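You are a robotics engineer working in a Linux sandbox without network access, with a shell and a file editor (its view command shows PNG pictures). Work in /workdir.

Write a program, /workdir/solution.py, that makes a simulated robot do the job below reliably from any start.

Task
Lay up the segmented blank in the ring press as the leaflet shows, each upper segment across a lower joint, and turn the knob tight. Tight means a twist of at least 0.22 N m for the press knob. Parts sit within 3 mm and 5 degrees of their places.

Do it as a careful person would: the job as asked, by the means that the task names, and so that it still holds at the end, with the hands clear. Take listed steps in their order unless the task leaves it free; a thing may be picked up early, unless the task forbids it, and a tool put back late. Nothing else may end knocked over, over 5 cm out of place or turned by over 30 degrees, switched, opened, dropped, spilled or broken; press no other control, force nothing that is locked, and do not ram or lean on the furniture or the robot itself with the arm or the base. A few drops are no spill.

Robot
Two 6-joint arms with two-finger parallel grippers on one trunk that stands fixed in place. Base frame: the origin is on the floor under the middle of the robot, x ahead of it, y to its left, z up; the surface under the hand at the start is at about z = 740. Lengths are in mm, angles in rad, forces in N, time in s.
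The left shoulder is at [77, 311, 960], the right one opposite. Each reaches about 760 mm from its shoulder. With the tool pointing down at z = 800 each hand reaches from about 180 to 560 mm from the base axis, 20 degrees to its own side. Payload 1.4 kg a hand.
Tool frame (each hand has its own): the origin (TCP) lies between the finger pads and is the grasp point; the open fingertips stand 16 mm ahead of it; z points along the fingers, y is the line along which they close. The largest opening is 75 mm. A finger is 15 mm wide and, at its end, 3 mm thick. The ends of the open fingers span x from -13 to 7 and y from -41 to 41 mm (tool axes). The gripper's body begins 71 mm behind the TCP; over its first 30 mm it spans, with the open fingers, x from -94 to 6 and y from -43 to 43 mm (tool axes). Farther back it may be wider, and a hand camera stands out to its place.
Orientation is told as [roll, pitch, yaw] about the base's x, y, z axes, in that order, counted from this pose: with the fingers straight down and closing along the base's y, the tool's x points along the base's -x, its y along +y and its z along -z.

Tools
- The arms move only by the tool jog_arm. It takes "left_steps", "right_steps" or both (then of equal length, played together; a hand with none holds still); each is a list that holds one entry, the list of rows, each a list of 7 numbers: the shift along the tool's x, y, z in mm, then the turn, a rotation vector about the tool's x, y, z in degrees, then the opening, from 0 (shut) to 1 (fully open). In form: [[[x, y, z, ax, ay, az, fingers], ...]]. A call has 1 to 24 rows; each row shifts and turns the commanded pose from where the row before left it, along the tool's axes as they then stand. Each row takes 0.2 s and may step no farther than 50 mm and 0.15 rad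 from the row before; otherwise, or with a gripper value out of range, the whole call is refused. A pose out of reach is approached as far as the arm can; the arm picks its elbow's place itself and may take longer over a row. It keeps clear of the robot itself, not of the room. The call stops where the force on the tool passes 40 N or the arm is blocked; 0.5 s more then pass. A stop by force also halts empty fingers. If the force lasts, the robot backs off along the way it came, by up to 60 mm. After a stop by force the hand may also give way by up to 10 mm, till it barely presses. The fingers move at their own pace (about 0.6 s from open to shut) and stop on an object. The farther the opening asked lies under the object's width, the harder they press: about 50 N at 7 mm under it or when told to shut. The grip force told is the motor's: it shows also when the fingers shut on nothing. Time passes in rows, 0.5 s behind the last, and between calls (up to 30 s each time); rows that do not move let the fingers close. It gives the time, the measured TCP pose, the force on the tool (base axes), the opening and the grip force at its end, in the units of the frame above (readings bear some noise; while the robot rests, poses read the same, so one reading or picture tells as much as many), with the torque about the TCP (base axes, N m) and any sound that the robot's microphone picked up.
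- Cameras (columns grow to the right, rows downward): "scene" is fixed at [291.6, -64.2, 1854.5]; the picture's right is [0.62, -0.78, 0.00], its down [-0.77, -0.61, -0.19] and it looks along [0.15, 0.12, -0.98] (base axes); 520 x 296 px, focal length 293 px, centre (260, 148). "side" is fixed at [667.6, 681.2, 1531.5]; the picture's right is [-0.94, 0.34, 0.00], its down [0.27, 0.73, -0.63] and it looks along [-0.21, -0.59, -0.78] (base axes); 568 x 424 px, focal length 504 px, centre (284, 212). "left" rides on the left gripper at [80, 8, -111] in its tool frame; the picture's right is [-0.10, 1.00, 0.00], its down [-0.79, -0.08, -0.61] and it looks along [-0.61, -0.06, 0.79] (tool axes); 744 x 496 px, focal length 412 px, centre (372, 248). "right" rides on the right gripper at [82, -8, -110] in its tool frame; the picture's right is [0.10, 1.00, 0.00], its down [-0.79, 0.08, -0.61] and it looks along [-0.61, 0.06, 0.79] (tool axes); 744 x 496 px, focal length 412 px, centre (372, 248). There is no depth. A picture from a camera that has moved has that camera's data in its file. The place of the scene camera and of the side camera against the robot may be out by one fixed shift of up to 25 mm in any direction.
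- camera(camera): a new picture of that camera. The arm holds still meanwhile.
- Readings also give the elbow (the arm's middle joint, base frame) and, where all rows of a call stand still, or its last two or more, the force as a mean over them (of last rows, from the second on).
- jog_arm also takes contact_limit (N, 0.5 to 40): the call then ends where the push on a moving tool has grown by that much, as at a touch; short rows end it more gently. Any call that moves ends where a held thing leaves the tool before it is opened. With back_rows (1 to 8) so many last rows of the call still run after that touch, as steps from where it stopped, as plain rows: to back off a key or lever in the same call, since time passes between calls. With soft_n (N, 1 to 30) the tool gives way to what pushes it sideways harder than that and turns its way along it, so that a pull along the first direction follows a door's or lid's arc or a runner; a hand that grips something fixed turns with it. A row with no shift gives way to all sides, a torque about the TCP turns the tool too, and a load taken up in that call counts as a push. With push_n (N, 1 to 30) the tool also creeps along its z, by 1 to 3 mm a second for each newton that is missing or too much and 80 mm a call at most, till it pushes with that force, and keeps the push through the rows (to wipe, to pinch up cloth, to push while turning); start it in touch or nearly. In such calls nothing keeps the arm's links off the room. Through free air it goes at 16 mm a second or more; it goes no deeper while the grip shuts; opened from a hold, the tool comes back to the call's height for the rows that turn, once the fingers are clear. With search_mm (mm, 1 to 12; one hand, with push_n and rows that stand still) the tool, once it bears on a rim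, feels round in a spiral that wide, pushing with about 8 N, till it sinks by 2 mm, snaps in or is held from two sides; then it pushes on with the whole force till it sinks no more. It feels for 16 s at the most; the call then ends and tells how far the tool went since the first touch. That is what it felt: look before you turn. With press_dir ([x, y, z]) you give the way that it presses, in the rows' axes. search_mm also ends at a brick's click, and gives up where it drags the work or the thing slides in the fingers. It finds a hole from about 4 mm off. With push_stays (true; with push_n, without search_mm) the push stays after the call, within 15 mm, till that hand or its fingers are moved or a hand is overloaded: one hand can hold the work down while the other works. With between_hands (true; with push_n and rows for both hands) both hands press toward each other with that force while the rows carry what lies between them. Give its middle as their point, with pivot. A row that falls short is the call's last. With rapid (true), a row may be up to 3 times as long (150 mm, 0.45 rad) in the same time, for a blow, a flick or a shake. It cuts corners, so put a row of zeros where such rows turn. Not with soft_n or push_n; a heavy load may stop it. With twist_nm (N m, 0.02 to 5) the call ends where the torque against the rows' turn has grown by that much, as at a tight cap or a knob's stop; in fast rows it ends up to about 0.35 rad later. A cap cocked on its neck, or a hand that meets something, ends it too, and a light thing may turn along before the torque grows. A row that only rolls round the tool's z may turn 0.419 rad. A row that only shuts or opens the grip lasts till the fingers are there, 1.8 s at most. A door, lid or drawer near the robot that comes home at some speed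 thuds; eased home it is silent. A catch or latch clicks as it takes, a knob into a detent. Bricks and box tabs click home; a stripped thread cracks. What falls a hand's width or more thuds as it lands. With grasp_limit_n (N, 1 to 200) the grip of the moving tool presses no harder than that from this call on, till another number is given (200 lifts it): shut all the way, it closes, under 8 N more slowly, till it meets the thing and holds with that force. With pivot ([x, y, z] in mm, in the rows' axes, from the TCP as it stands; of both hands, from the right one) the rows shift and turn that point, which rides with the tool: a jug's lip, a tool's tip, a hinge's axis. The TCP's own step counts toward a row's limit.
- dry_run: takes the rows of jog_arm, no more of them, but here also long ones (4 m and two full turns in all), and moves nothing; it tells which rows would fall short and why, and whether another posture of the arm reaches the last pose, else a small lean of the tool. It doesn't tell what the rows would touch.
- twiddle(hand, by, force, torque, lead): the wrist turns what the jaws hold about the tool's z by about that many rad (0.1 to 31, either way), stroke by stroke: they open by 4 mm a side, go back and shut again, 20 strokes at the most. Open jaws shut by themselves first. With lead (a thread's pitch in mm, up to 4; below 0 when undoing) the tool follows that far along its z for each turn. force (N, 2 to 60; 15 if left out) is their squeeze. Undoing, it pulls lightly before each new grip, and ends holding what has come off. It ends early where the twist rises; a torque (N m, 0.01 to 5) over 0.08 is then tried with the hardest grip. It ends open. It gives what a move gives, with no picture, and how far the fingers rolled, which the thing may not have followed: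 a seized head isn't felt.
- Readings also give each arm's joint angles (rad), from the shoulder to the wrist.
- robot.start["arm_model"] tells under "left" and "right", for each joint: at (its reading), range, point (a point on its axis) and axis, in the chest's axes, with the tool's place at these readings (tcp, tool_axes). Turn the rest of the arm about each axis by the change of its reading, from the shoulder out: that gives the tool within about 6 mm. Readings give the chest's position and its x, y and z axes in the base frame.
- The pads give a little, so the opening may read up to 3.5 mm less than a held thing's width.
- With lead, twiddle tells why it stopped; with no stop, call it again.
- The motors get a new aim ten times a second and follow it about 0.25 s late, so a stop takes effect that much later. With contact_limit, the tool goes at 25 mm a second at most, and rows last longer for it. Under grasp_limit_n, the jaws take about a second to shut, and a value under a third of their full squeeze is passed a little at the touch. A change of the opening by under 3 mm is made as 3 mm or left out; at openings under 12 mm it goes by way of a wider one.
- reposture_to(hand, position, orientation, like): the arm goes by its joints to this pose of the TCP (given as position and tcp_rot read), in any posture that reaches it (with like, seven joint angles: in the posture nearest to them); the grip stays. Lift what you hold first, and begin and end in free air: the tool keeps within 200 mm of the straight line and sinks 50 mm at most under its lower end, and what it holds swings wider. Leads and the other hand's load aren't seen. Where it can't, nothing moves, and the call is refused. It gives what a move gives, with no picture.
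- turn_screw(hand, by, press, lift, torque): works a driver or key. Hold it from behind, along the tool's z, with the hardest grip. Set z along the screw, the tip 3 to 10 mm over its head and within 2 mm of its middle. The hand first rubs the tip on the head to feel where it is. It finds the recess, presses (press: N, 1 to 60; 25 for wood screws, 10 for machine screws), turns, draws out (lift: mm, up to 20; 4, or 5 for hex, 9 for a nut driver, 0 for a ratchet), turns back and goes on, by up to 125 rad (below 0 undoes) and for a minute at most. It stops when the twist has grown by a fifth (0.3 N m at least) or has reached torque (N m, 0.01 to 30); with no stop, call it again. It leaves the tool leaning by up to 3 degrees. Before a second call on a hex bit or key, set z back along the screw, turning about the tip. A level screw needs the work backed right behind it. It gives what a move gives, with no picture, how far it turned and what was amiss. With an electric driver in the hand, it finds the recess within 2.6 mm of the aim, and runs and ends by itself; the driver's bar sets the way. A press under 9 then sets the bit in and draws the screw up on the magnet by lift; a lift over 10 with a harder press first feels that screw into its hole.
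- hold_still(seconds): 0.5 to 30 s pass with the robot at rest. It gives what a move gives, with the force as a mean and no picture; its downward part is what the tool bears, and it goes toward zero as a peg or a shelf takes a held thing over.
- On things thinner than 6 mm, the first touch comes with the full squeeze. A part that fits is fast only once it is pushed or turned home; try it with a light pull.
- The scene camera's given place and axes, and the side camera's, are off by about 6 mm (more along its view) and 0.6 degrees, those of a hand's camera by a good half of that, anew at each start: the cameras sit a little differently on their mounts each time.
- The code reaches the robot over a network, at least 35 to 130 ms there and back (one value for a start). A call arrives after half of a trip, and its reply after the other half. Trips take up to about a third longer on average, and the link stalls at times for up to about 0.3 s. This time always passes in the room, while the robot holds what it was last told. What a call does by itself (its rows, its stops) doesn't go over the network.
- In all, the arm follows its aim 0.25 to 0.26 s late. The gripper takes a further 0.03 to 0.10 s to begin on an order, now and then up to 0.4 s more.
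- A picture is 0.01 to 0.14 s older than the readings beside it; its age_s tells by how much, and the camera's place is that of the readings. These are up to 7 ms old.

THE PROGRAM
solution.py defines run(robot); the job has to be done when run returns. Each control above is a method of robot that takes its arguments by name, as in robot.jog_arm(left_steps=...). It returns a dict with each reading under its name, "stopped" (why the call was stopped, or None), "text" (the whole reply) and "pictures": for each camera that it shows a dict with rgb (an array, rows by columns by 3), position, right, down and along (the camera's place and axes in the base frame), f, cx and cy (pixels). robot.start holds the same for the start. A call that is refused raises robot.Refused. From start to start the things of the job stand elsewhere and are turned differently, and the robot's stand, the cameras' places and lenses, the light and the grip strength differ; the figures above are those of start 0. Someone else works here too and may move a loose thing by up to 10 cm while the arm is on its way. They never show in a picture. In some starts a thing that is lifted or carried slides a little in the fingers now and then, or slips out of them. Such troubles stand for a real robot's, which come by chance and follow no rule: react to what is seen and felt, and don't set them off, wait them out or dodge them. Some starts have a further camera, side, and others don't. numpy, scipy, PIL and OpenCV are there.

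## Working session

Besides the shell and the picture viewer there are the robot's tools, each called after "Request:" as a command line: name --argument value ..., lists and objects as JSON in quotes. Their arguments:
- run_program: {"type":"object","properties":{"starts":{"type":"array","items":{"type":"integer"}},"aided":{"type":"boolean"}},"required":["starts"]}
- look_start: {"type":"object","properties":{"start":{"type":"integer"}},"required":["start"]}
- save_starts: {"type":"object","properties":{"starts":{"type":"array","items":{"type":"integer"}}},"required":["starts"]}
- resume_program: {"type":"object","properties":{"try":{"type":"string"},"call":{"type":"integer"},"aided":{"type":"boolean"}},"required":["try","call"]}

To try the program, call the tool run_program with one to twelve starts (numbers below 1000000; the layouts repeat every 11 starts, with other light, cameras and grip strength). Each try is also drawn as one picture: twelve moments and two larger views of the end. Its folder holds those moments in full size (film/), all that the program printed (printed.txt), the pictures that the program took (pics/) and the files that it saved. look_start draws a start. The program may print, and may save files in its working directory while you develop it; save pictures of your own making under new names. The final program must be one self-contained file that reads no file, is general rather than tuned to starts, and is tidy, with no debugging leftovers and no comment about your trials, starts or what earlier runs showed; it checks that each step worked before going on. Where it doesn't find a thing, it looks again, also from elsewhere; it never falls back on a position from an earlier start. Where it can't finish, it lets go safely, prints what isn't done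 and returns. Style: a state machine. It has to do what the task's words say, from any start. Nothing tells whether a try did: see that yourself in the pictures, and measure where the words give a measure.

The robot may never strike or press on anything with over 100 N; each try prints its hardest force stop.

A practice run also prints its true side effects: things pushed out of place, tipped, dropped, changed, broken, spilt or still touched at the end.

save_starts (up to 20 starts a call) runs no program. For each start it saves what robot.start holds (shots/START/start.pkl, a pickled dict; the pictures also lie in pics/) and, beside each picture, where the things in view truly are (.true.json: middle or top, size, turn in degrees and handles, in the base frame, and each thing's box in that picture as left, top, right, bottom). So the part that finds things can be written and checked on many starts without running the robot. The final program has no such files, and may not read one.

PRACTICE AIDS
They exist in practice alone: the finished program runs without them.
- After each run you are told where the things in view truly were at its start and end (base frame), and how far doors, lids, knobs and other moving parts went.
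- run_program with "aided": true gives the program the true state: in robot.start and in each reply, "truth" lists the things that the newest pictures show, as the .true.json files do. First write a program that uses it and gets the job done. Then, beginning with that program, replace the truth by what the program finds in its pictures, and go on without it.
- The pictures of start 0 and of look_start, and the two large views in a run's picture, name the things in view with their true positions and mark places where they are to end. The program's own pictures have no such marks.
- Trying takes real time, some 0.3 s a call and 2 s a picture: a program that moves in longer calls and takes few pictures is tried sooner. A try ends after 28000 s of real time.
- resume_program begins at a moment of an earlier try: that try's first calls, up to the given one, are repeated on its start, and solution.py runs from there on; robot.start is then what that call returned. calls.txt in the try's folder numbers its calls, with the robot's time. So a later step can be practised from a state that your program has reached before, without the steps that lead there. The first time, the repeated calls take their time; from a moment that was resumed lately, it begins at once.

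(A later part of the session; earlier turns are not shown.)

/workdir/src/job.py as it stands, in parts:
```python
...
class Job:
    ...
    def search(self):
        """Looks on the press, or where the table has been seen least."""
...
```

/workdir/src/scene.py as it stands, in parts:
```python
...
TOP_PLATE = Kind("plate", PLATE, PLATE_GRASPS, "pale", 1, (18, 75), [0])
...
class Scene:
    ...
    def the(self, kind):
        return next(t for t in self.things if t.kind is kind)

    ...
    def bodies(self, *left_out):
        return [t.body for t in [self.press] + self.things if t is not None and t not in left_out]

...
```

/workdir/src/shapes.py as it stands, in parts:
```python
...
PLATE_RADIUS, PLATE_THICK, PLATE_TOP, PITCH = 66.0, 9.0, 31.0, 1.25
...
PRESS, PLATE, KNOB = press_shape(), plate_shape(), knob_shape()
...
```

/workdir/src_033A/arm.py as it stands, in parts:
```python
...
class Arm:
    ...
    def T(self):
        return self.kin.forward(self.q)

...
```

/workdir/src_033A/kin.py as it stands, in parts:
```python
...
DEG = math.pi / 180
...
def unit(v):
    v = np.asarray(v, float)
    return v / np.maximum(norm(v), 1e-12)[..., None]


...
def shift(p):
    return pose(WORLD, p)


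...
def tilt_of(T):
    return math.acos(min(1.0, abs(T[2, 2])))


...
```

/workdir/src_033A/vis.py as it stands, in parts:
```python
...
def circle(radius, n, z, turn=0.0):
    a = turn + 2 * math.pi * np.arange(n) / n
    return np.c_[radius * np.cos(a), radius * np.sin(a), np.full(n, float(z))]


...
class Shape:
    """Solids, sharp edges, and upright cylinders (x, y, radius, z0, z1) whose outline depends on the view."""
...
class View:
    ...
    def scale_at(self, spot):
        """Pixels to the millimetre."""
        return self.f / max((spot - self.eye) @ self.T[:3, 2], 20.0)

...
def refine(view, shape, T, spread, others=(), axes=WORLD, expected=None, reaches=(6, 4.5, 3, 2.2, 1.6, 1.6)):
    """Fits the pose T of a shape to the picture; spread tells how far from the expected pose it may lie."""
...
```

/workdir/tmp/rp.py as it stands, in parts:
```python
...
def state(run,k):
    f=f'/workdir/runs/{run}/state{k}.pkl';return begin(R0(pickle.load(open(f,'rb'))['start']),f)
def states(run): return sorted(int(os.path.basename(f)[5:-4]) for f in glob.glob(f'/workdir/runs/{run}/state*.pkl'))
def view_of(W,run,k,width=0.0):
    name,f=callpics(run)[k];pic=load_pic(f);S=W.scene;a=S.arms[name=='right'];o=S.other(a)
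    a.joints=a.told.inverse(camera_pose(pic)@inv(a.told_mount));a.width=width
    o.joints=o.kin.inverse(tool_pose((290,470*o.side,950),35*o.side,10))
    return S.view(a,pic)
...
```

```bash
cd /workdir && cat src/scene.py
```

```text
# --------------------------------------------------------------------------- what stands where

class Kind:
    """A sort of thing: shape, grasps, colour, number, the radii of its patch in a picture, and the ways it lies."""

    def __init__(self, name, shape, grasps, material, number, radii, yaws, sides=()):
        self.name, self.shape, self.grasps = name, shape, grasps
        self.material, self.number, self.radii = material, number, radii
        self.upright = about(2, np.array(yaws) * DEG)
        self.rests = np.concatenate([self.upright] + [about(2, np.array(turns) * DEG) @ R for R, turns in sides])


SEGMENT_SIDES = [(about(0, -90 * DEG), range(0, 180, 15)), (about(0, 90 * DEG), range(0, 180, 15)),
                 (about(1, 90 * DEG) @ about(2, MITRE), range(0, 360, 20))]
SEGMENT_ASKEW = np.concatenate([about(2, np.arange(0, 360, 20) * DEG) @ about(1, math.acos(1 - k / 50)) @ about(2, 2.4 * k)
                                for k in range(51)])
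WALNUT = Kind("walnut segment", SEGMENT, SEGMENT_GRASPS, "walnut", 8, (7.5, 30), range(0, 360, 15), SEGMENT_SIDES)
MAPLE = Kind("maple segment", SEGMENT, SEGMENT_GRASPS, "pale", 4, (6.5, 26), range(0, 360, 15), SEGMENT_SIDES)
PADAUK = Kind("padauk segment", SEGMENT, SEGMENT_GRASPS, "padauk", 4, (6.5, 30), range(0, 360, 15), SEGMENT_SIDES)
TOP_PLATE = Kind("plate", PLATE, PLATE_GRASPS, "pale", 1, (18, 75), [0])
STAR_KNOB = Kind("knob", KNOB, KNOB_GRASPS, "black", 1, (7, 26), range(0, 60, 15),
                 [(about(0, 27 * DEG), range(0, 360, 30))])
RING_PRESS = Kind("press", PRESS, ROD_GRASPS, "pale", 1, (24, 100), (0, 22))
PARTS = [TOP_PLATE, PADAUK, WALNUT, MAPLE, STAR_KNOB]


class Seat:
    """The place of a part in the press's frame, and how far it is under the rod's end; layers count from the trough up."""

    def __init__(self, kind, layer, degrees=0.0):
        self.kind, self.layer = kind, layer
        if kind.shape is SEGMENT:
            self.T = pose(about(2, degrees * DEG)) @ pose(about(2, -90 * DEG), (RING_RADIUS, 0, BED + THICK * (layer + 0.5)))
        else:
            self.T = shift((BED + 2 * THICK + PLATE_TOP * (layer - 2)) * UP)
        self.travel = ROD_TOP - self.T[2, 3]

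    def near(self, along=0.0, out=0.0, up=0.0, tip=0.0, end=0.0):
        """A pose beside the seat, with the outer edge raised by tip and the right end lowered by end (degrees)."""
        return self.T @ pose(about(0, tip * DEG) @ about(1, end * DEG), (along, out, up))

    def adjoins(self, other):
        return other is not self and other.layer == self.layer and norm(other.T[:3, 3] - self.T[:3, 3]) < 45


# The leaflet's steps; angles count anticlockwise from the side of the press that is farthest from the robot.
LEAFLET = [[Seat(WALNUT, 0, 0)], [Seat(WALNUT, 0, a) for a in (45, 90, 135)],
           [Seat(WALNUT, 0, a) for a in (180, 225, 270, 315)],
           [Seat(MAPLE, 1, 22.5 + a) for a in (0, 90, 180, 270)],
           [Seat(PADAUK, 1, 67.5 + a) for a in (0, 90, 180, 270)],
           [Seat(TOP_PLATE, 2)], [Seat(STAR_KNOB, 3)]]


class Thing:
    """A thing with its pose, the trust in that pose, and its seat in the press once it is laid."""

    def __init__(self, kind, T, trust=0.0):
        self.kind, self.shape, self.T, self.trust = kind, kind.shape, T, trust
        self.seat = None
        self.failures = 0

    @property
    def p(self):
        return self.T[:3, 3]

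    @property
    def body(self):
        return self.shape.solids, self.T, 0.5

    @property
    def upright(self):
        return self.T[2, 2] > 0.8

    @property
    def on_edge(self):
        return self.shape is SEGMENT and not self.upright

    @property
    def grasps(self):
        return EDGEWISE_GRASPS if self.on_edge else self.kind.grasps

    @property
    def stance(self):
        """The frame of its grasps: level for a segment on edge or one that leans in the press."""
        if self.on_edge:
            across = self.T[:3, 2]
            along = unit(np.cross(across, UP))
            return pose(np.c_[along, across, np.cross(along, across)], self.p)
        if self.shape is SEGMENT and self.p[2] > MAT_Z + 18 and self.T[2, 2] > 0.93:
            return pose(about(2, yaw_of(self.T)), self.p)
        return self.T

    @property
    def in_stance(self):
        """Its pose in that frame once the fingers have squared it up."""
        return inv(self.stance) @ self.T if self.on_edge else np.eye(4)


class Scene:
    """The arms, the press with what is laid in it, the loose parts and the furniture around them."""

    def __init__(self, robot):
        self.arms = [Arm(robot, "left"), Arm(robot, "right")]
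        self.press, self.things, self.first_sighting = None, [], None
        self.maybe_askew = set()
        self.home = pose(WORLD, (570, 0, MAT_Z))
        self.given = self.home
        self.grid = np.mgrid[225:751:25, -550:551:25, 0:1].reshape(3, -1).T.astype(float)
        self.unseen = np.ones(len(self.grid))

    @property
    def spots(self):
        """Points all over the part of the table where things may lie."""
        return self.grid + (0, self.home[1, 3], MAT_Z + 10)

    @property
    def mat(self):
        """The mat as a body that hides the feet of things behind it."""
        return [MAT], self.home, 0.0

    @property
    def loose(self):
        held = [arm.held for arm in self.arms]
        return [t for t in self.things if t.seat is None and t not in held]

    @property
    def laid(self):
        return [t for t in self.things if t.seat is not None]

    @property
    def strays(self):
        """The things that lie on the press, but not in a seat."""
        return [t for t in self.loose if norm((t.p - self.press.p)[:2]) < 92]

    def open_seats(self, seats):
        taken = [t.seat for t in self.things]
        return [seat for seat in seats if seat not in taken]

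    def next_seats(self):
        """The seats that may be filled now; the lower ring grows from its ends, so that only its last gap is tight."""
        seats = next(filter(None, map(self.open_seats, LEAFLET)), [])
        return [s for s in seats if s.layer == 0 and any(s.adjoins(t.seat) for t in self.laid)] or seats

    def seats_for(self, stray, seats):
        """Of the seats, the one that is nearest to the stray, unless another stray is in its way."""
        places = np.array([apply(self.press.T, seat.T[:3, 3]) for seat in seats])
        nearest = norm(places - stray.p).argmin()
        return [] if any(norm(t.p - places[nearest]) < 34 for t in self.strays if t is not stray) else [seats[nearest]]

    def forget(self, things):
        self.things = [t for t in self.things if t not in things]

    def the(self, kind):
        return next(t for t in self.things if t.kind is kind)

    def other(self, arm):
        return self.arms[arm is self.arms[0]]

    def off_mat(self, pts):
        """How far the points are beyond the mat's edge."""
        return (np.abs(pts[..., :2] - self.home[:2, 3]) - MAT_HALF).max(-1)

    def behind_mat(self, p):
        return p[0] > self.home[0, 3] + MAT_HALF[0] and abs(p[1] - self.home[1, 3]) < MAT_HALF[1] + 20

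    def on_mat(self, pts, margin=0.0):
        return self.off_mat(pts) < -margin

    def ground(self, pts, margin=0.0):
        return np.where(self.on_mat(pts, margin), MAT_Z, TABLE_Z)

    def bodies(self, *left_out):
        return [t.body for t in [self.press] + self.things if t is not None and t not in left_out]

    def view(self, arm, picture):
        other = self.other(arm)
        return View(picture, arm.T @ arm.mount, hand_bodies(arm.T, arm.width) + whole_hand(other.side, other.T, other.width))

    def look(self, arm):
        return self.view(arm, arm.picture())

    def move_press(self, T):
        for thing in self.laid:
            thing.T = rigid(T @ inv(self.press.T) @ thing.T)
        self.press.T = rigid(T)

    def sight_press(self, view):
        """The best fit of the press, sought where it was and at the broad pale patches of the view."""
        others, best = self.bodies(self.press), Fit(self.home)
        for start in self.press_guesses(view):
            middle = start[:3, 3]
            ray, reach = unit(middle - view.eye), int(32 * view.scale_at(middle))
            turns = [rot(ray * roll * DEG) @ about(2, yaw * DEG) for roll in (0, -4, 4) for yaw in (0, -7, 7)]
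            guesses = [pose(R @ start[:3, :3], middle + ray * depth) for R in turns for depth in (0, -14, 14)]
            fit = search(view, PRESS, guesses, reach, (30, 30, 20, 4, 4, 8), others, keep=5)
            for _ in range(2):
                if 0.3 < fit.quality < 0.76:
                    guesses = [shift(ray * depth) @ fit.T for depth in (0, -4, 4, -9, 9)]
                    fit = search(view, PRESS, guesses, reach // 3, (30, 30, 20, 4, 4, 8), others, keep=5)
            best = max(best, fit, key=lambda fit: fit.quality)
            if best.quality > 0.7:
                break
        return best

    def press_guesses(self, view):
        if self.press is not None:
            yield from self.press.T @ pose(RING_PRESS.rests)
        colours = self.colours(view)
        for spot in colours.patches(RING_PRESS.material, colours.free, RING_PRESS.radii)[:3]:
            yield from pose(RING_PRESS.rests, (*spot[:2], MAT_Z))

    def colours(self, view):
        return Colours(view, self.on_mat, self.on_table)

    def on_table(self, pts):
        x, y = pts[..., 0] - self.home[0, 3], np.abs(pts[..., 1] - self.home[1, 3])
        return (x > -380) & (x < 192) & (y < 600)

    def may_lie(self, pts):
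        """Whether the points are on the table and off the boards at its sides."""
        boards = (pts[..., 0] > self.home[0, 3] - 75) & (np.abs(pts[..., 1] - self.home[1, 3]) > 452)
        return self.on_table(pts) & ~boards

    def in_sight(self, view, thing):
        """The share of a thing that the view should show."""
        return view.sees(apply(thing.T, thing.shape.corners), self.bodies(thing)).mean()

    def hover(self, shape, T, margin=0.0):
        """How far above the mat or the table a shape is."""
        pts = apply(T, shape.dots)
        return (pts[..., 2] - self.ground(pts, margin)).min(-1)

    def grounding(self, shape, T, bodies=()):
        """How likely (0 to 1) the shape rests in that pose on the ground or the bodies, wherever the mat's edge runs."""
        margin = -EDGE_DOUBT if self.on_mat(T[:3, 3], -EDGE_DOUBT) else math.inf
        miss = max(self.gap(shape, T, bodies, margin), -self.hover(shape, T, EDGE_DOUBT), 0.0)
        return 1 / (1 + (miss / 12) ** 2)

    def lowered(self, view, shape, T, margin=0.0):
        """The pose moved along the line of sight till the shape touches the ground."""
        ray = T[:3, 3] - view.eye
        return shift(-ray / ray[2] * self.hover(shape, T, margin)) @ T

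    def lying(self, kind, spot):
        """The poses in which the kind may lie at the spot, leaning ones too at the mat's edge."""
        turns, beyond = [kind.rests], np.abs(spot[:2] - self.home[:2, 3]) - MAT_HALF
        if abs(beyond.max()) < kind.shape.radius:
            outward = WORLD[beyond.argmax()] * np.sign(spot - self.home[:3, 3])
            turns += [rot(np.cross(UP, outward) * lean * DEG) @ kind.upright for lean in (12, 23)]
        T = pose(np.concatenate(turns), spot)
        return shift(-self.hover(kind.shape, T)[:, None] * UP) @ T

    def identify(self, colours, open_pixels, kind, spot, others):
        """The best fit of the kind to the patch of colour at the spot."""
        view, shape, others, spread = colours.view, kind.shape, others + [self.mat], (9, 9, 1.2, 3, 3, 15)
        poses = colours.matches(kind.material, open_pixels, shape, self.lying(kind, spot))[:8]
        fits = [refine(view, shape, self.lowered(view, shape, T), spread, others, reaches=(9, 7, 5, 4, 3, 2.2, 1.6, 1.6))
                for T in poses]
        if shape is KNOB or shape is SEGMENT and not self.on_mat(spot, 25):
            for rests in np.split(kind.rests, [len(kind.upright)]):
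                guesses = [self.lowered(view, shape, T, 0.0 if shape is KNOB else math.inf) for T in pose(rests, spot)]
                fits.append(search(view, shape, guesses, int(16 * view.scale_at(spot)), spread, others, keep=4))
        if shape is PLATE and self.may_lie(spot):
            middles = spot + np.r_[np.zeros((1, 3)), circle(26, 6, 0), circle(50, 12, 0)]
            guesses = [self.lowered(view, shape, T) for T in shift(middles)]
            fits.append(search(view, shape, guesses, int(14 * view.scale_at(spot)), (15, 15, 4, 3, 3, 15), others, keep=4))
        best = Fit(None)
        for fit in fits:
            fit.quality *= min(1.0, fit.seen / 0.65) * self.grounding(shape, fit.T)
            if fit.quality > best.quality:
                inside, around = colours.shares(kind.material, open_pixels, (shape.solids, fit.T, 0))
                fit.quality *= min(1.0, inside / 0.55) * min(1.0, 1.3 - around)
                best = max(best, fit, key=lambda fit: fit.quality)
        return best

    def find_afresh(self, view, thing):
        """The best fit of a loose thing, however it lies, to the patches of its colour near its place."""
        colours, others, kind = self.colours(view), self.bodies(thing), thing.kind
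        open_pixels = colours.free & ~view.mask(others, 4)
        spots = [spot for spot in colours.patches(kind.material, open_pixels, kind.radii) if norm((spot - thing.p)[:2]) < 32]
        fits = [self.identify(colours, open_pixels, kind, spot, others) for spot in spots[:2]]
        return max(fits, key=lambda fit: fit.quality, default=Fit(thing.T))

    def detect_seated(self, colours):
        """The segments that lie in or near the seats that are next to be filled."""
        view, fixed, found = colours.view, self.bodies(*self.strays), []
        open_pixels = colours.free & ~view.mask([t.body for t in self.laid if t.seat.layer], 2)
        for seat in next(filter(None, map(self.open_seats, LEAFLET[:5])), []):
            guesses = [self.press.T @ turned(seat.near(up=up), turn) for up in (0, 4) for turn in (0, -10, 10)]
            if colours.shares(seat.kind.material, open_pixels, (SEGMENT.solids, guesses[0], 0))[0] > 0.5:
                fit = search(view, SEGMENT, guesses, int(8 * view.scale_at(self.press.p)), (6, 6, 3, 8, 8, 10), fixed)
                if fit.quality * min(1.0, fit.seen / 0.55) > 0.55:
                    found.append(Thing(seat.kind, fit.T, fit.quality))
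        return found

    def detect(self, colours):
        """The loose things that a view shows."""
        view, found = colours.view, self.detect_seated(colours)
        fixed = self.bodies(*self.loose)
        for kind in PARTS:
            bodies = fixed + [thing.body for thing in found]
            open_pixels = colours.free & ~view.mask(bodies, 4)
            for spot in colours.patches(kind.material, open_pixels, kind.radii)[:12]:
                if open_pixels[tuple(np.round(view.project(spot)).astype(int)[::-1])]:
                    fit = self.identify(colours, open_pixels, kind, spot, bodies)
                    if fit.quality > 0.48 and self.may_lie(fit.T[:3, 3]) and self.gap(kind.shape, fit.T, fixed, EDGE_DOUBT) > -7:
                        found.append(Thing(kind, fit.T, fit.quality - norm(spot - view.eye) / 2500))
                        bodies = bodies + [found[-1].body]
                        open_pixels = open_pixels & ~view.mask(bodies[-1:], 4)
        return found

    def detect_askew(self, colours, kind):
        """A segment of the kind that lies anyhow, on the press or against other things; or None."""
        view, known = colours.view, self.bodies()
        alike = view.mask([t.body for t in self.things if t.kind.material == kind.material], 3)
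        coloured = colours.masks[kind.material] & ~alike
        if kind.material == RING_PRESS.material:
            coloured &= ~colours.plain(view.mask([self.press.body], 3) & ~view.mask(self.bodies(self.press)))
            open_pixels = colours.free & (coloured | ~view.mask(known, 3))
        else:
            open_pixels = colours.free & (coloured | ~view.mask(self.bodies(self.press), 3))
        best = Fit(None)
        for spot in colours.patches(kind.material, open_pixels, (4.5, 30))[:3]:
            ray = (spot - view.eye) / (spot - view.eye)[2]
            poses = colours.matches(kind.material, open_pixels, SEGMENT, pose(SEGMENT_ASKEW, spot + 14 * ray))[:70]
            guesses = [shift(rise * (T[:3, 3] - view.eye) / (T[2, 3] - view.eye[2])) @ T for T in poses for rise in (-12, 0, 14, 30)]
            guesses = [T for T in guesses if -7 < self.gap(SEGMENT, T, known) < 9]
            if guesses:
                fit = search(view, SEGMENT, guesses, 7, (10, 10, 10, 12, 12, 12), known, keep=14)
                fit = max(fit, refine(view, SEGMENT, fit.T, (10, 10, 10, 12, 12, 12), known), key=lambda fit: fit.quality)
                inside = colours.shares(kind.material, open_pixels, (SEGMENT.solids, fit.T, 0))[0]
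                fit.quality *= min(1.0, fit.seen / 0.55) * min(1.0, inside / 0.6)
                fit.quality /= 1 + (self.gap(SEGMENT, fit.T, known) / 14) ** 2
                best = max(best, fit, key=lambda fit: fit.quality)
        if best.quality < 0.5 or not self.may_lie(best.T[:3, 3]):
            return None
        return Thing(kind, best.T if best.T[2, 2] > 0 else best.T @ pose(about(1, math.pi)), best.quality - 0.15)

    def bears_out(self, view, thing):
        """Whether a further view speaks for a doubtful thing, or at least does not speak against it."""
        known, colours = self.bodies(), self.colours(view)
        fit = search(view, thing.shape, [thing.T], int(8 * view.scale_at(thing.p)), (6, 6, 6, 8, 8, 8), known)
        inside = colours.shares(thing.kind.material, colours.free, (thing.shape.solids, fit.T, 0))[0]
        return self.in_sight(view, thing) < 0.3 or fit.quality * min(1.0, inside / 0.5) > 0.5

    def gap(self, shape, T, bodies, margin=0.0):
        """How far a shape is from the ground or the nearest of the bodies; below zero if it reaches into one."""
        pts = apply(T, shape.dots)
        near = [(s, inv(B)) for solids, B, _ in bodies if norm(B[:3, 3] - T[:3, 3]) < 150 for s in solids]
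        return min([self.hover(shape, T, margin)] + [s.distance(apply(back, pts)).min() for s, back in near])

    def take_stock(self, view):
        """Brings the loose things up to date with a view: better poses, new things and things that are gone."""
        colours = self.colours(view)
        around = self.spots[:, None] + circle(28, 4, 0)
        shown = view.sees(around.reshape(-1, 3), [self.press.body]).reshape(-1, 4).all(1)
        self.unseen *= np.where(shown, np.clip((norm(self.spots - view.eye) - 330) / 300, 0.1, 1.0), 1.0)
        for thing in self.loose:
            if norm(thing.p - view.eye) < 500 and self.in_sight(view, thing) > 0.7:
                if colours.shares(thing.kind.material, colours.free, thing.body)[0] < 0.25:
                    self.things.remove(thing)
        for new in self.detect(colours):
            old = [t for t in self.loose if norm(t.p - new.p) < (25 if t.kind is new.kind else 15)]
            if all(t.trust < new.trust for t in old):
                new.failures = max([t.failures for t in old], default=0)
                self.things = [t for t in self.things if t not in old] + [new]
        for kind in PARTS:
            while sum(t.kind is kind for t in self.things) > kind.number:
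                self.things.remove(min((t for t in self.loose if t.kind is kind), key=lambda t: t.trust))
        self.maybe_askew |= set(PARTS) - set(self.missing())

    def least_seen(self, near):
        """The spot around which the most table has not been seen well, spots near the given one coming first."""
        spots = self.spots
        wanted = self.unseen * (norm(spots - self.press.p) > 90) * self.may_lie(spots)
        close = norm(spots[:, None] - spots) < 90
        best = (close @ wanted / (250 + norm(spots - near))).argmax()
        self.unseen[close[best]] *= 0.5
        return spots[best]

    def missing(self):
        return [kind for kind in PARTS if sum(t.kind is kind for t in self.things) < kind.number]


def find_mount(arm, picture):
    """The true place of the hand's camera, from the outline of the open fingers."""
    view = View(picture, arm.nominal_mount)
    guesses = [shift(arm.nominal_mount[:3, 2] * depth) for depth in (-8, -4, 0, 4, 8)]
    fit = search(view, finger_outline(arm.width), guesses, 24, (4, 4, 4, 0.3, 0.3, 0.3))
    return Fit(inv(fit.T) @ arm.nominal_mount, fit.quality)


def squared_up(T, yaw=0.0):
    """Of the eight poses in which the press looks the same, the one that is turned most nearly by the yaw."""
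    return T @ pose(about(2, wrap(yaw_of(T) - yaw, 2 * MITRE) + yaw - yaw_of(T)))


def calibrate(arms, sightings):
    """Sets the arms' errors so that all sightings (arm, joints, press in the camera's frame) agree.

    Returns the pose of the press and how far (mm) each sighting still is from it.
    """
    def press_at(x):
        return pose(about(2, x[22] * DEG), (x[20], x[21], MAT_Z))

    def residuals(x):
        for arm, scores in zip(arms, x[:20].reshape(2, 10)):
            arm.set_errors(arm.USUAL_ERRORS + scores * arm.ERROR_SPREAD)
        misses = [difference(press_at(x), arm.kin.forward(joints + arm.bend(joints)) @ arm.mount @ seen)
                  for arm, joints, seen in sightings]
        return np.r_[(np.array(misses) / [1.0, 1.0, 0.7, 0.22 * DEG, 0.22 * DEG, 0.35 * DEG]).ravel(), x[:20]]

    arm, joints, seen = sightings[0]
    first = arm.kin.forward(joints) @ arm.mount @ seen
    best = least_squares(residuals, np.r_[np.zeros(20), first[:2, 3], yaw_of(first) / DEG], loss="soft_l1", f_scale=2.0)
    return press_at(best.x), norm(residuals(best.x)[:-20].reshape(-1, 6)[:, :3])
```

```bash
cd /workdir && cat tmp/lg.sh; ls runs | tail -25 | tr '\n' ' '; grep -n -B4 "TROUBLE" runs/033_start35/log.txt | cut -c1-170; grep -n -B4 "TROUBLE" runs/033_start39/log.txt | cut -c1-170;  grep -n -B4 "TROUBLE" runs/033_start36/log.txt | cut -c1-170; cat tmp/rp.py
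```

```text
#!/bin/sh
# lg.sh run [regex] : upper-case lines of a log
grep -E "^\[[0-9]+ [0-9]+s\] +(${2:-[A-Z]})" /workdir/runs/$1/log.txt | cut -c1-${3:-130}
030_start28 031_start31 032_start31 033_start35 033_start36 033_start37 033_start38 033_start39 033_start40 033_start41 033_start42 033_start43 033_start44 033_start45 033_start52 034_start41 035_start41 036_start41 037_start41 038_start41 039_start41 040_start41 041_start41 042_start41 043_start41 626-[661 1114s] draw in [-0.3, 0.4, 0.1, 0.1, 0.6, 0.1]
627-[662 1116s] width 27.00
628-[664 1117s] press? 0.54
629-[664 1117s] press q0.82 s0.54 d[   1.  -134.8   21.7   13.9   -2.9   20.3]
630:[664 1117s] TROUBLE the press is not where it was
68-[141 314s] state rake
69-[141 314s] RAKE pla [ 729. -268.  749.] 0 right [-31. -76.] 58
70-[145 328s] afresh 0.34 0.00
71-[145 328s] refit q0.34 s1.00 d[-7.6 -0.7 -2.9  0.4  0.6 -3.3]
72:[145 328s] TROUBLE the plate is not where it was
--
253-[323 635s] saved 323
254-[323 635s] state pick
255-[323 635s] pick wal [472.  86. 778.] left 8 4
256-[327 645s] refit q0.47 s0.68 d[ 0.8  3.5 -5.8  6.5 -4.6 -2.8]
257:[327 645s] TROUBLE the walnut segment is not where it was
--
765-[773 1290s] state pick
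766-[773 1290s] pick pla [ 690. -292.  747.] right 9 17
767-[777 1300s] afresh 0.39 0.00
768-[777 1300s] refit q0.39 s0.65 d[ 7.4  2.9  2.5  1.1 -0.2  4.9]
769:[777 1300s] TROUBLE the plate is not where it was
--
812-[799 1348s] state pick
813-[799 1348s] pick pla [ 697. -292.  747.] right 9 17
814-[803 1359s] afresh 0.41 0.00
815-[803 1359s] refit q0.41 s0.61 d[  8.4   1.6   0.2   0.3  -0.4 -10.6]
816:[803 1359s] TROUBLE the plate is not where it was
203-[288 569s] state pick
204-[288 569s] pick wal [353. 377. 751.] left 16 5
205-[293 582s] afresh 0.19 0.00
206-[293 582s] refit q0.19 s0.94 d[-17.7  11.2   1.1   0.3   3.1  -0. ]
207:[293 582s] TROUBLE the walnut segment is not where it was
--
732-[800 1334s] held q0.74 s0.94 d[-0.  -0.   0.   0.  -0.   0.2]
733-[804 1340s] held q0.85 s0.07 d[-2.4  5.6  4.1  0.9  0.1  0. ]
734-[804 1340s] press? 0.00
735-[804 1340s] press q0.24 s0.38 d[168.2  -5.7  -3.7  -5.2  -2.   32.5]
736:[804 1340s] TROUBLE the press is not where it was
import sys;sys.path.insert(0,'/workdir/tmp')
from dev import *
use('kin','vis','shapes','arm','colour','grasp','scene','plan','choose','skills','job')
exec(open('/workdir/tmp/harness.py').read())
def LOG(*a): pass
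class R0:
    Refused=Exception
    def __init__(s,st): s.start=st
def state(run,k):
    f=f'/workdir/runs/{run}/state{k}.pkl';return begin(R0(pickle.load(open(f,'rb'))['start']),f)
def states(run): return sorted(int(os.path.basename(f)[5:-4]) for f in glob.glob(f'/workdir/runs/{run}/state*.pkl'))
def view_of(W,run,k,width=0.0):
    name,f=callpics(run)[k];pic=load_pic(f);S=W.scene;a=S.arms[name=='right'];o=S.other(a)
    a.joints=a.told.inverse(camera_pose(pic)@inv(a.told_mount));a.width=width
    o.joints=o.kin.inverse(tool_pose((290,470*o.side,950),35*o.side,10))
    return S.view(a,pic)
def nm(t): return '%s(%d,%d)'%(t.kind.name[:3],*t.p[:2])
def draw(im,view,things,sc=1,col=(0,255,0)):
    for t in things:
        o=Outline(view,t.shape,t.T,[],4.0)
        if len(o): dots(im,o.seen_at(t.T)[0],sc,col)
    return im
```

```bash
cd /workdir && cat src/vis.py
```

```text
# --------------------------------------------------------------------------- bodies

class Solid:
    """A convex body: the points p with normals @ p <= limits."""

    def __init__(self, corners):
        self.corners = np.asarray(corners, float)
        planes = np.unique(np.round(ConvexHull(self.corners).equations, 5), axis=0)
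        self.normals, self.limits = planes[:, :3], -planes[:, 3]

    def hides(self, eye, pts, grow):
        room = self.limits + grow - self.normals @ eye
        rate = (pts - eye) @ self.normals.T
        t = room / np.where(np.abs(rate) < 1e-9, 1e-9, rate)
        enter = np.where(rate < 0, t, 0.0).max(1)
        leave = np.where(rate < 0, 1.0, t).min(1)
        return enter < np.minimum(leave, 1.0)

    def distance(self, pts):
        """At most the true distance; below zero inside."""
        return (pts @ self.normals.T - self.limits).max(-1)

    def surface(self, spacing):
        """The corners and points all over the faces."""
        pts = [self.corners]
        for a, b, c in self.corners[ConvexHull(self.corners).simplices]:
            n = int(2 * norm(np.array([b - a, c - b, a - c])).max() / spacing) + 1
            i, j = np.triu_indices(n + 1)
            pts.append(a + (np.outer(i, b - c) + np.outer(j, c - a)) / n)
        pts = np.concatenate(pts)
        return pts[np.unique(np.round(pts / spacing), axis=0, return_index=True)[1]]


def circle(radius, n, z, turn=0.0):
    a = turn + 2 * math.pi * np.arange(n) / n
    return np.c_[radius * np.cos(a), radius * np.sin(a), np.full(n, float(z))]


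def at_height(pts, z):
    return np.c_[pts[:, :2], np.full(len(pts), float(z))]


def loop(pts):
    return np.stack([pts, np.roll(pts, -1, 0)], 1)


def prism(outline, z0, z1):
    return Solid(np.r_[at_height(outline, z0), at_height(outline, z1)])


def box(x, y, z):
    return Solid(list(itertools.product(x, y, z)))


class Shape:
    """Solids, sharp edges, and upright cylinders (x, y, radius, z0, z1) whose outline depends on the view."""

    def __init__(self, solids, edges, cylinders=()):
        self.solids, self.edges, self.cylinders = solids, np.concatenate(edges), cylinders
        rims = [circle(r, 8, z) + [x, y, 0] for x, y, r, z0, z1 in cylinders for z in np.arange(z1, z0, -6.0)]
        lines = [np.linspace(a, b, int(norm(b - a) / 7) + 2) for a, b in self.edges]
        dots = np.concatenate([s.corners for s in solids] + rims + lines)
        self.dots = dots[np.unique(np.round(dots / 4.0), axis=0, return_index=True)[1]]
        self.corners = np.concatenate([s.corners for s in solids]) if solids else self.dots
        self.middle = (self.corners.min(0) + self.corners.max(0)) / 2
        self.radius = norm(self.corners - self.middle).max()

    def outline(self, eye):
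        edges = [self.edges]
        for x, y, radius, z0, z1 in self.cylinders:
            spread = math.acos(min(1.0, radius / max(math.hypot(eye[0] - x, eye[1] - y), 1e-6)))
            for a in math.atan2(eye[1] - y, eye[0] - x) + np.array([-spread, spread]):
                edges.append([[(x + radius * math.cos(a), y + radius * math.sin(a), z) for z in (z0, z1)]])
        return np.concatenate(edges)


def hidden(eye, pts, bodies):
    """Which points lie behind any of the bodies, given as (solids, pose, growth)."""
    out = np.zeros(len(pts), bool)
    for solids, T, grow in bodies:
        Ti = inv(T)
        e, p = apply(Ti, eye), apply(Ti, pts)
        for s in solids:
            out |= s.hides(e, p, grow)
    return out


# --------------------------------------------------------------------------- poses from picture edges

class View:
    """A picture with its camera's pose T (x right, y down, z along); fits take in its companion views too."""
    BINS = 8

    def __init__(self, picture, T, blockers=()):
        self.T, self.blockers = T, list(blockers)
        self.f = picture["f"]
        self.centre = np.array([picture["cx"], picture["cy"]]) - 0.5
        self.smooth = cv2.GaussianBlur(np.asarray(picture["rgb"], np.float32), (0, 0), 0.7)
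        self.size = np.array(self.smooth.shape[1::-1])
        self.maps, self.companions = None, []

    def move(self, motion):
        self.T, self.blockers = motion @ self.T, [(solids, motion @ T, grow) for solids, T, grow in self.blockers]

    @property
    def eye(self):
        return self.T[:3, 3]

    def pixels(self, cam_pts):
        return cam_pts[..., :2] / np.maximum(cam_pts[..., 2:], 1e-3) * self.f + self.centre

    def project(self, pts):
        return self.pixels(apply(inv(self.T), pts))

    def rays(self, uv):
        d = (np.asarray(uv, float) - self.centre) / self.f
        return np.concatenate([d, np.ones(d.shape[:-1] + (1,))], -1) @ self.T[:3, :3].T

    def on_plane(self, uv, z):
        d = self.rays(uv)
        return self.eye + d * ((z - self.eye[2]) / np.minimum(d[..., 2:], -1e-3))

    def sees(self, pts, others=()):
        uv = self.project(pts)
        seen = ((uv > 3) & (uv < self.size - 4)).all(-1)
        seen[seen] = ~hidden(self.eye, pts[seen], list(others) + self.blockers)
        return seen

    def silhouette(self, solids, T, size, origin=0.0, scale=1.0):
        """The pixels that the solids cover, in a window of the picture."""
        out = np.zeros(size[::-1], np.uint8)
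        for s in solids:
            p = apply(inv(self.T) @ T, s.corners)
            if p[:, 2].min() > 10:
                uv = (self.pixels(p) - origin) * scale
                cv2.fillConvexPoly(out, cv2.convexHull(np.round(uv).astype(np.int32)), 1)
        return out

    def mask(self, bodies, grow=0):
        """The pixels that the bodies cover, and those within grow of them."""
        out = np.zeros(self.size[::-1], np.uint8)
        for solids, T, _ in bodies:
            out |= self.silhouette(solids, T, self.size)
        return cv2.dilate(out, np.ones((2 * grow + 1,) * 2, np.uint8)) > 0

    def slid(self, shape, T, offset):
        """The pose moved across the picture by an offset in pixels."""
        middle = apply(T, shape.middle)
        ray = unit(self.rays(self.project(middle) + offset))
        return shift(self.eye + ray * norm(middle - self.eye) - middle) @ T

    def scale_at(self, spot):
        """Pixels to the millimetre."""
        return self.f / max((spot - self.eye) @ self.T[:3, 2], 20.0)

    @staticmethod
    def sample(image, uv):
        flat = np.asarray(uv, np.float32).reshape(len(uv), -1, 2)
        got = cv2.remap(image, flat[..., 0], flat[..., 1], cv2.INTER_LINEAR, borderMode=cv2.BORDER_REPLICATE)
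        return got.reshape(np.shape(uv)[:-1] + image.shape[2:])

    def edge_maps(self):
        """For each direction, how much of an edge there is across it near each pixel (0 to 1)."""
        if self.maps is None:
            shades = np.sqrt(self.smooth + 8.0) * 22.0
            gx = cv2.Sobel(shades, cv2.CV_32F, 1, 0, scale=0.125)
            gy = cv2.Sobel(shades, cv2.CV_32F, 0, 1, scale=0.125)
            mean = np.full((1, 3), 1 / 3, np.float32)
            xx, xy, yy = (cv2.transform(m, mean) for m in (gx * gx, gx * gy, gy * gy))
            self.maps = []
            for k in range(self.BINS):
                c, s = math.cos(k * math.pi / self.BINS), math.sin(k * math.pi / self.BINS)
                across = c * c * xx + 2 * c * s * xy + s * s * yy
                g = np.sqrt(np.maximum(across - 3.0 * (xx + yy - across), 0))
                self.maps.append(cv2.dilate(g / (g + 4.0), np.ones((3, 3), np.uint8)))
        return self.maps


class Outline:
    """Points along those edges of a shape that a view can see."""

    def __init__(self, view, shape, T, others=(), step=4.0):
        C = inv(view.T) @ T
        eye = inv(C)[:3, 3]
        edges = shape.outline(eye)
        ends = apply(C, edges)
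        uv = view.pixels(ends)
        length = np.where(ends[:, :, 2].min(1) > 15, np.minimum(norm(uv[:, 1] - uv[:, 0]) / step, 150), 0)
        marks = np.r_[0, np.cumsum(length)]
        at = np.arange(0.5, marks[-1])
        line = np.searchsorted(marks, at) - 1
        along = edges[line, 1] - edges[line, 0]
        pts = edges[line, 0] + along * ((at - marks[line]) / length[line])[:, None]
        keep = ~hidden(eye, pts, [(shape.solids, np.eye(4), -0.12)])
        self.possible = max(int(keep.sum()), 1)
        keep[keep] = view.sees(apply(T, pts[keep]), others)
        self.view, self.pts, self.line, self.along = view, pts[keep], line[keep], unit(along[keep])

    def __len__(self):
        return len(self.pts)

    def seen_at(self, T):
        """Pixels, edge normals in the picture, and camera-frame points."""
        C = inv(self.view.T) @ T
        p = apply(C, self.pts)
        uv = self.view.pixels(p)
        d = unit(self.view.pixels(p + 0.1 * self.along @ C[:3, :3].T) - uv)
        return uv, np.c_[-d[:, 1], d[:, 0]], p

    def match(self, T, reach):
        """For each point the offset (px) of the likeliest picture edge within reach, and its strength (0 to 1)."""
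        uv, normal, _ = self.seen_at(T)
        steps = np.arange(-math.ceil(reach) - 1.0, math.ceil(reach) + 1.25, 0.5)
        side = np.c_[normal[:, 1], -normal[:, 0]]
        spots = uv[:, None, None] + normal[:, None, None] * steps[None, :, None, None]
        spots = spots + side[:, None, None] * np.array([-1.5, 0.0, 1.5])[None, None, :, None]
        profile = self.view.sample(self.view.smooth, spots).mean(2) + 8.0
        level = profile.mean(1, keepdims=True)
        profile = 5.2 * np.sqrt(level) * (profile / level) ** 2.1  # The lens blurs light, not its code values.
        g = np.sqrt(((profile[:, 2:] - profile[:, :-2]) ** 2).mean(2))
        a, b, c = g[:, :-2], g[:, 1:-1], g[:, 2:]
        offset = steps[2:-2] + 0.25 * np.clip((a - c) / np.minimum(a - 2 * b + c, -1e-6), -1, 1)
        strength = np.where((b >= a) & (b > c), b * b / (b * b + 10.0), 0.0)
        best = (strength * np.sqrt(b) * np.exp(-1.5 * (offset / reach) ** 2)).argmax(1)
        rows = np.arange(len(uv))
        return offset[rows, best], strength[rows, best]

    def slopes(self, T):
        """How the points move along their normals with a shift and a turn of the shape (its own axes)."""
        uv, normal, p = self.seen_at(T)
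        v = self.view
        g = np.c_[normal * v.f, -((uv - v.centre) * normal).sum(1)] / p[:, 2:]
        g = g @ (v.T[:3, :3].T @ T[:3, :3])
        return np.c_[g, np.cross(self.pts, g)]

    def best_shift(self, T, reach):
        """The shift of the outline by up to reach pixels that meets the most edges, and their mean strength."""
        uv, normal, _ = self.seen_at(T)
        maps, (w, h) = self.view.edge_maps(), self.view.size
        bins = np.round(np.arctan2(normal[:, 1], normal[:, 0]) / math.pi * View.BINS).astype(int) % View.BINS
        total = np.zeros((2 * reach + 1, 2 * reach + 1), np.float32)
        for (u, v), k in zip(np.round(uv).astype(int).tolist(), bins.tolist()):
            u0, u1, v0, v1 = max(u - reach, 0), min(u + reach + 1, w), max(v - reach, 0), min(v + reach + 1, h)
            total[v0 - v + reach:v1 - v + reach, u0 - u + reach:u1 - u + reach] += maps[k][v0:v1, u0:u1]
        v, u = np.unravel_index(total.argmax(), total.shape)
        return np.array([u - reach, v - reach]), total[v, u] / (len(uv) + 4)


class Fit:
    """A pose found from edges: quality is the share of the seen outline that lies on picture edges."""

    def __init__(self, T, quality=0.0, seen=0.0):
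        self.T, self.quality, self.seen = T, quality, seen


def belief(T, spread, axes):
    """Information matrix, in the axes of T, of six standard deviations (mm, degrees) in the given axes."""
    A = np.kron(np.eye(2), axes.T @ T[:3, :3]) / (np.array(spread) * np.repeat([1.0, DEG], 3))[:, None]
    return A.T @ A


def refine(view, shape, T, spread, others=(), axes=WORLD, expected=None, reaches=(6, 4.5, 3, 2.2, 1.6, 1.6)):
    """Fits the pose T of a shape to the picture; spread tells how far from the expected pose it may lie."""
    expected = T if expected is None else expected
    prior = belief(expected, spread, axes)
    for i, reach in enumerate(reaches):
        if i % 2 == 0:
            outlines = [o for o in (Outline(v, shape, T, others) for v in (view, *view.companions)) if len(o) > 3]
        if sum(map(len, outlines)) < 10:
            return Fit(expected)
        offset, strength = np.concatenate([o.match(T, reach) for o in outlines], 1)
        J = np.concatenate([o.slopes(T) for o in outlines])
        pull, move = difference(T, expected), np.zeros(6)
        for scale in (0.8 * reach, 0.5 * reach, 0.35 * reach):
            w = strength / (1 + ((offset - J @ move) / scale) ** 2) ** 2
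            move = np.linalg.solve(J.T @ (J * w[:, None]) + prior, J.T @ (w * offset) + prior @ pull)
        T = nudged(T, move)
    quality = (strength * np.exp(-0.5 * ((offset - J @ move) / 0.7) ** 2)).sum() / (len(offset) + 3)
    return Fit(rigid(T), float(quality), len(offset) / sum(o.possible for o in outlines))


def search(view, shape, guesses, reach, spread, others=(), axes=WORLD, keep=3):
    """The best fit, starting from each guess shifted across the picture by up to reach pixels."""
    ranked = []
    for guess in guesses:
        outline = Outline(view, shape, guess, others, 7.0)
        if len(outline) >= 6:
            offset, score = outline.best_shift(guess, reach)
            ranked.append((score, view.slid(shape, guess, offset), guess))
    ranked.sort(key=lambda entry: -entry[0])
    fits = [refine(view, shape, T, spread, others, axes, guess) for _, T, guess in ranked[:keep]]
    return max(fits, key=lambda fit: fit.quality, default=Fit(guesses[0]))
```

```bash
cd /workdir/tmp && cat > h1.py <<'E'
from rp import *
radius=PLATE_RADIUS; thick=PLATE_THICK; hub=18.0; top=PLATE_TOP; bevel=1.0
boss=[circle(hub, 32, thick), circle(hub, 32, top - bevel), circle(hub - bevel, 32, top)]
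HUB=Shape(PLATE.solids,[*map(loop, boss + [circle(5.3, 16, top)])],[(0, 0, hub, thick + 1, top - 2)])
run='033_start39'
for st,k in ((141,145),(773,777),(799,803)):
    W=state(run,max(s for s in states(run) if s<=st));S=W.scene;t=S.the(TOP_PLATE)
    v=view_of(W,run,k,0 if k==145 else 48)
    ray,others=unit(t.p-v.eye),S.bodies(t)
    guesses=[shift(ray*d)@t.T for d in (0,-5,5)]
    for name,sh in (('plate',PLATE),('hub',HUB)):
        f=search(v,sh,guesses,int(16*v.scale_at(t.p)),(16,16,4,6,6,10),others+[S.mat],keep=5)
        print(k,name,'%.2f %.2f'%(f.quality,f.seen),f.T[:3,3].round(1),round(tilt_of(f.T)/DEG,1))
        if sh is PLATE:
            g=refine(v,HUB,f.T,(1,1,1,1,1,1),others,reaches=(2.2,1.6,1.6));print('   hub at that fit %.2f'%g.quality)
    # false places
    r=[]
    for d in circle(45,8,0):
        gs=[shift(d)@g for g in guesses]
        f=search(v,PLATE,gs,int(16*v.scale_at(t.p)),(16,16,4,6,6,10),others+[S.mat],keep=5)
        g=refine(v,HUB,f.T,(1,1,1,1,1,1),others,reaches=(2.2,1.6,1.6)); r.append('%.2f/%.2f'%(f.quality,g.quality))
    print('   false',*r)
E
python3 h1.py
```

```text
145 plate 0.29 1.00 [ 720.4 -267.5  747. ] 0.2
   hub at that fit 0.64
145 hub 0.83 1.00 [ 723.8 -272.4  745.8] 0.7
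   false 0.16/0.20 0.16/0.25 0.16/0.20 0.24/0.27 0.21/0.29 0.23/0.30 0.26/0.45 0.37/0.47
777 plate 0.38 0.65 [ 698.  -289.6  749.5] 1.4
   hub at that fit 0.59
777 hub 0.63 1.00 [ 701.3 -290.1  748.2] 1.1
   false 0.17/0.26 0.19/0.25 0.14/0.17 0.13/0.14 0.13/0.16 0.16/0.14 0.13/0.13 0.15/0.21
803 plate 0.44 0.61 [ 705.2 -291.2  747.1] 1.1
   hub at that fit 0.73
803 hub 0.66 1.00 [ 705.5 -290.9  746.9] 0.8
   false 0.16/0.19 0.17/0.21 0.14/0.17 0.10/0.12 0.15/0.17 0.16/0.15 0.13/0.13 0.17/0.22
```

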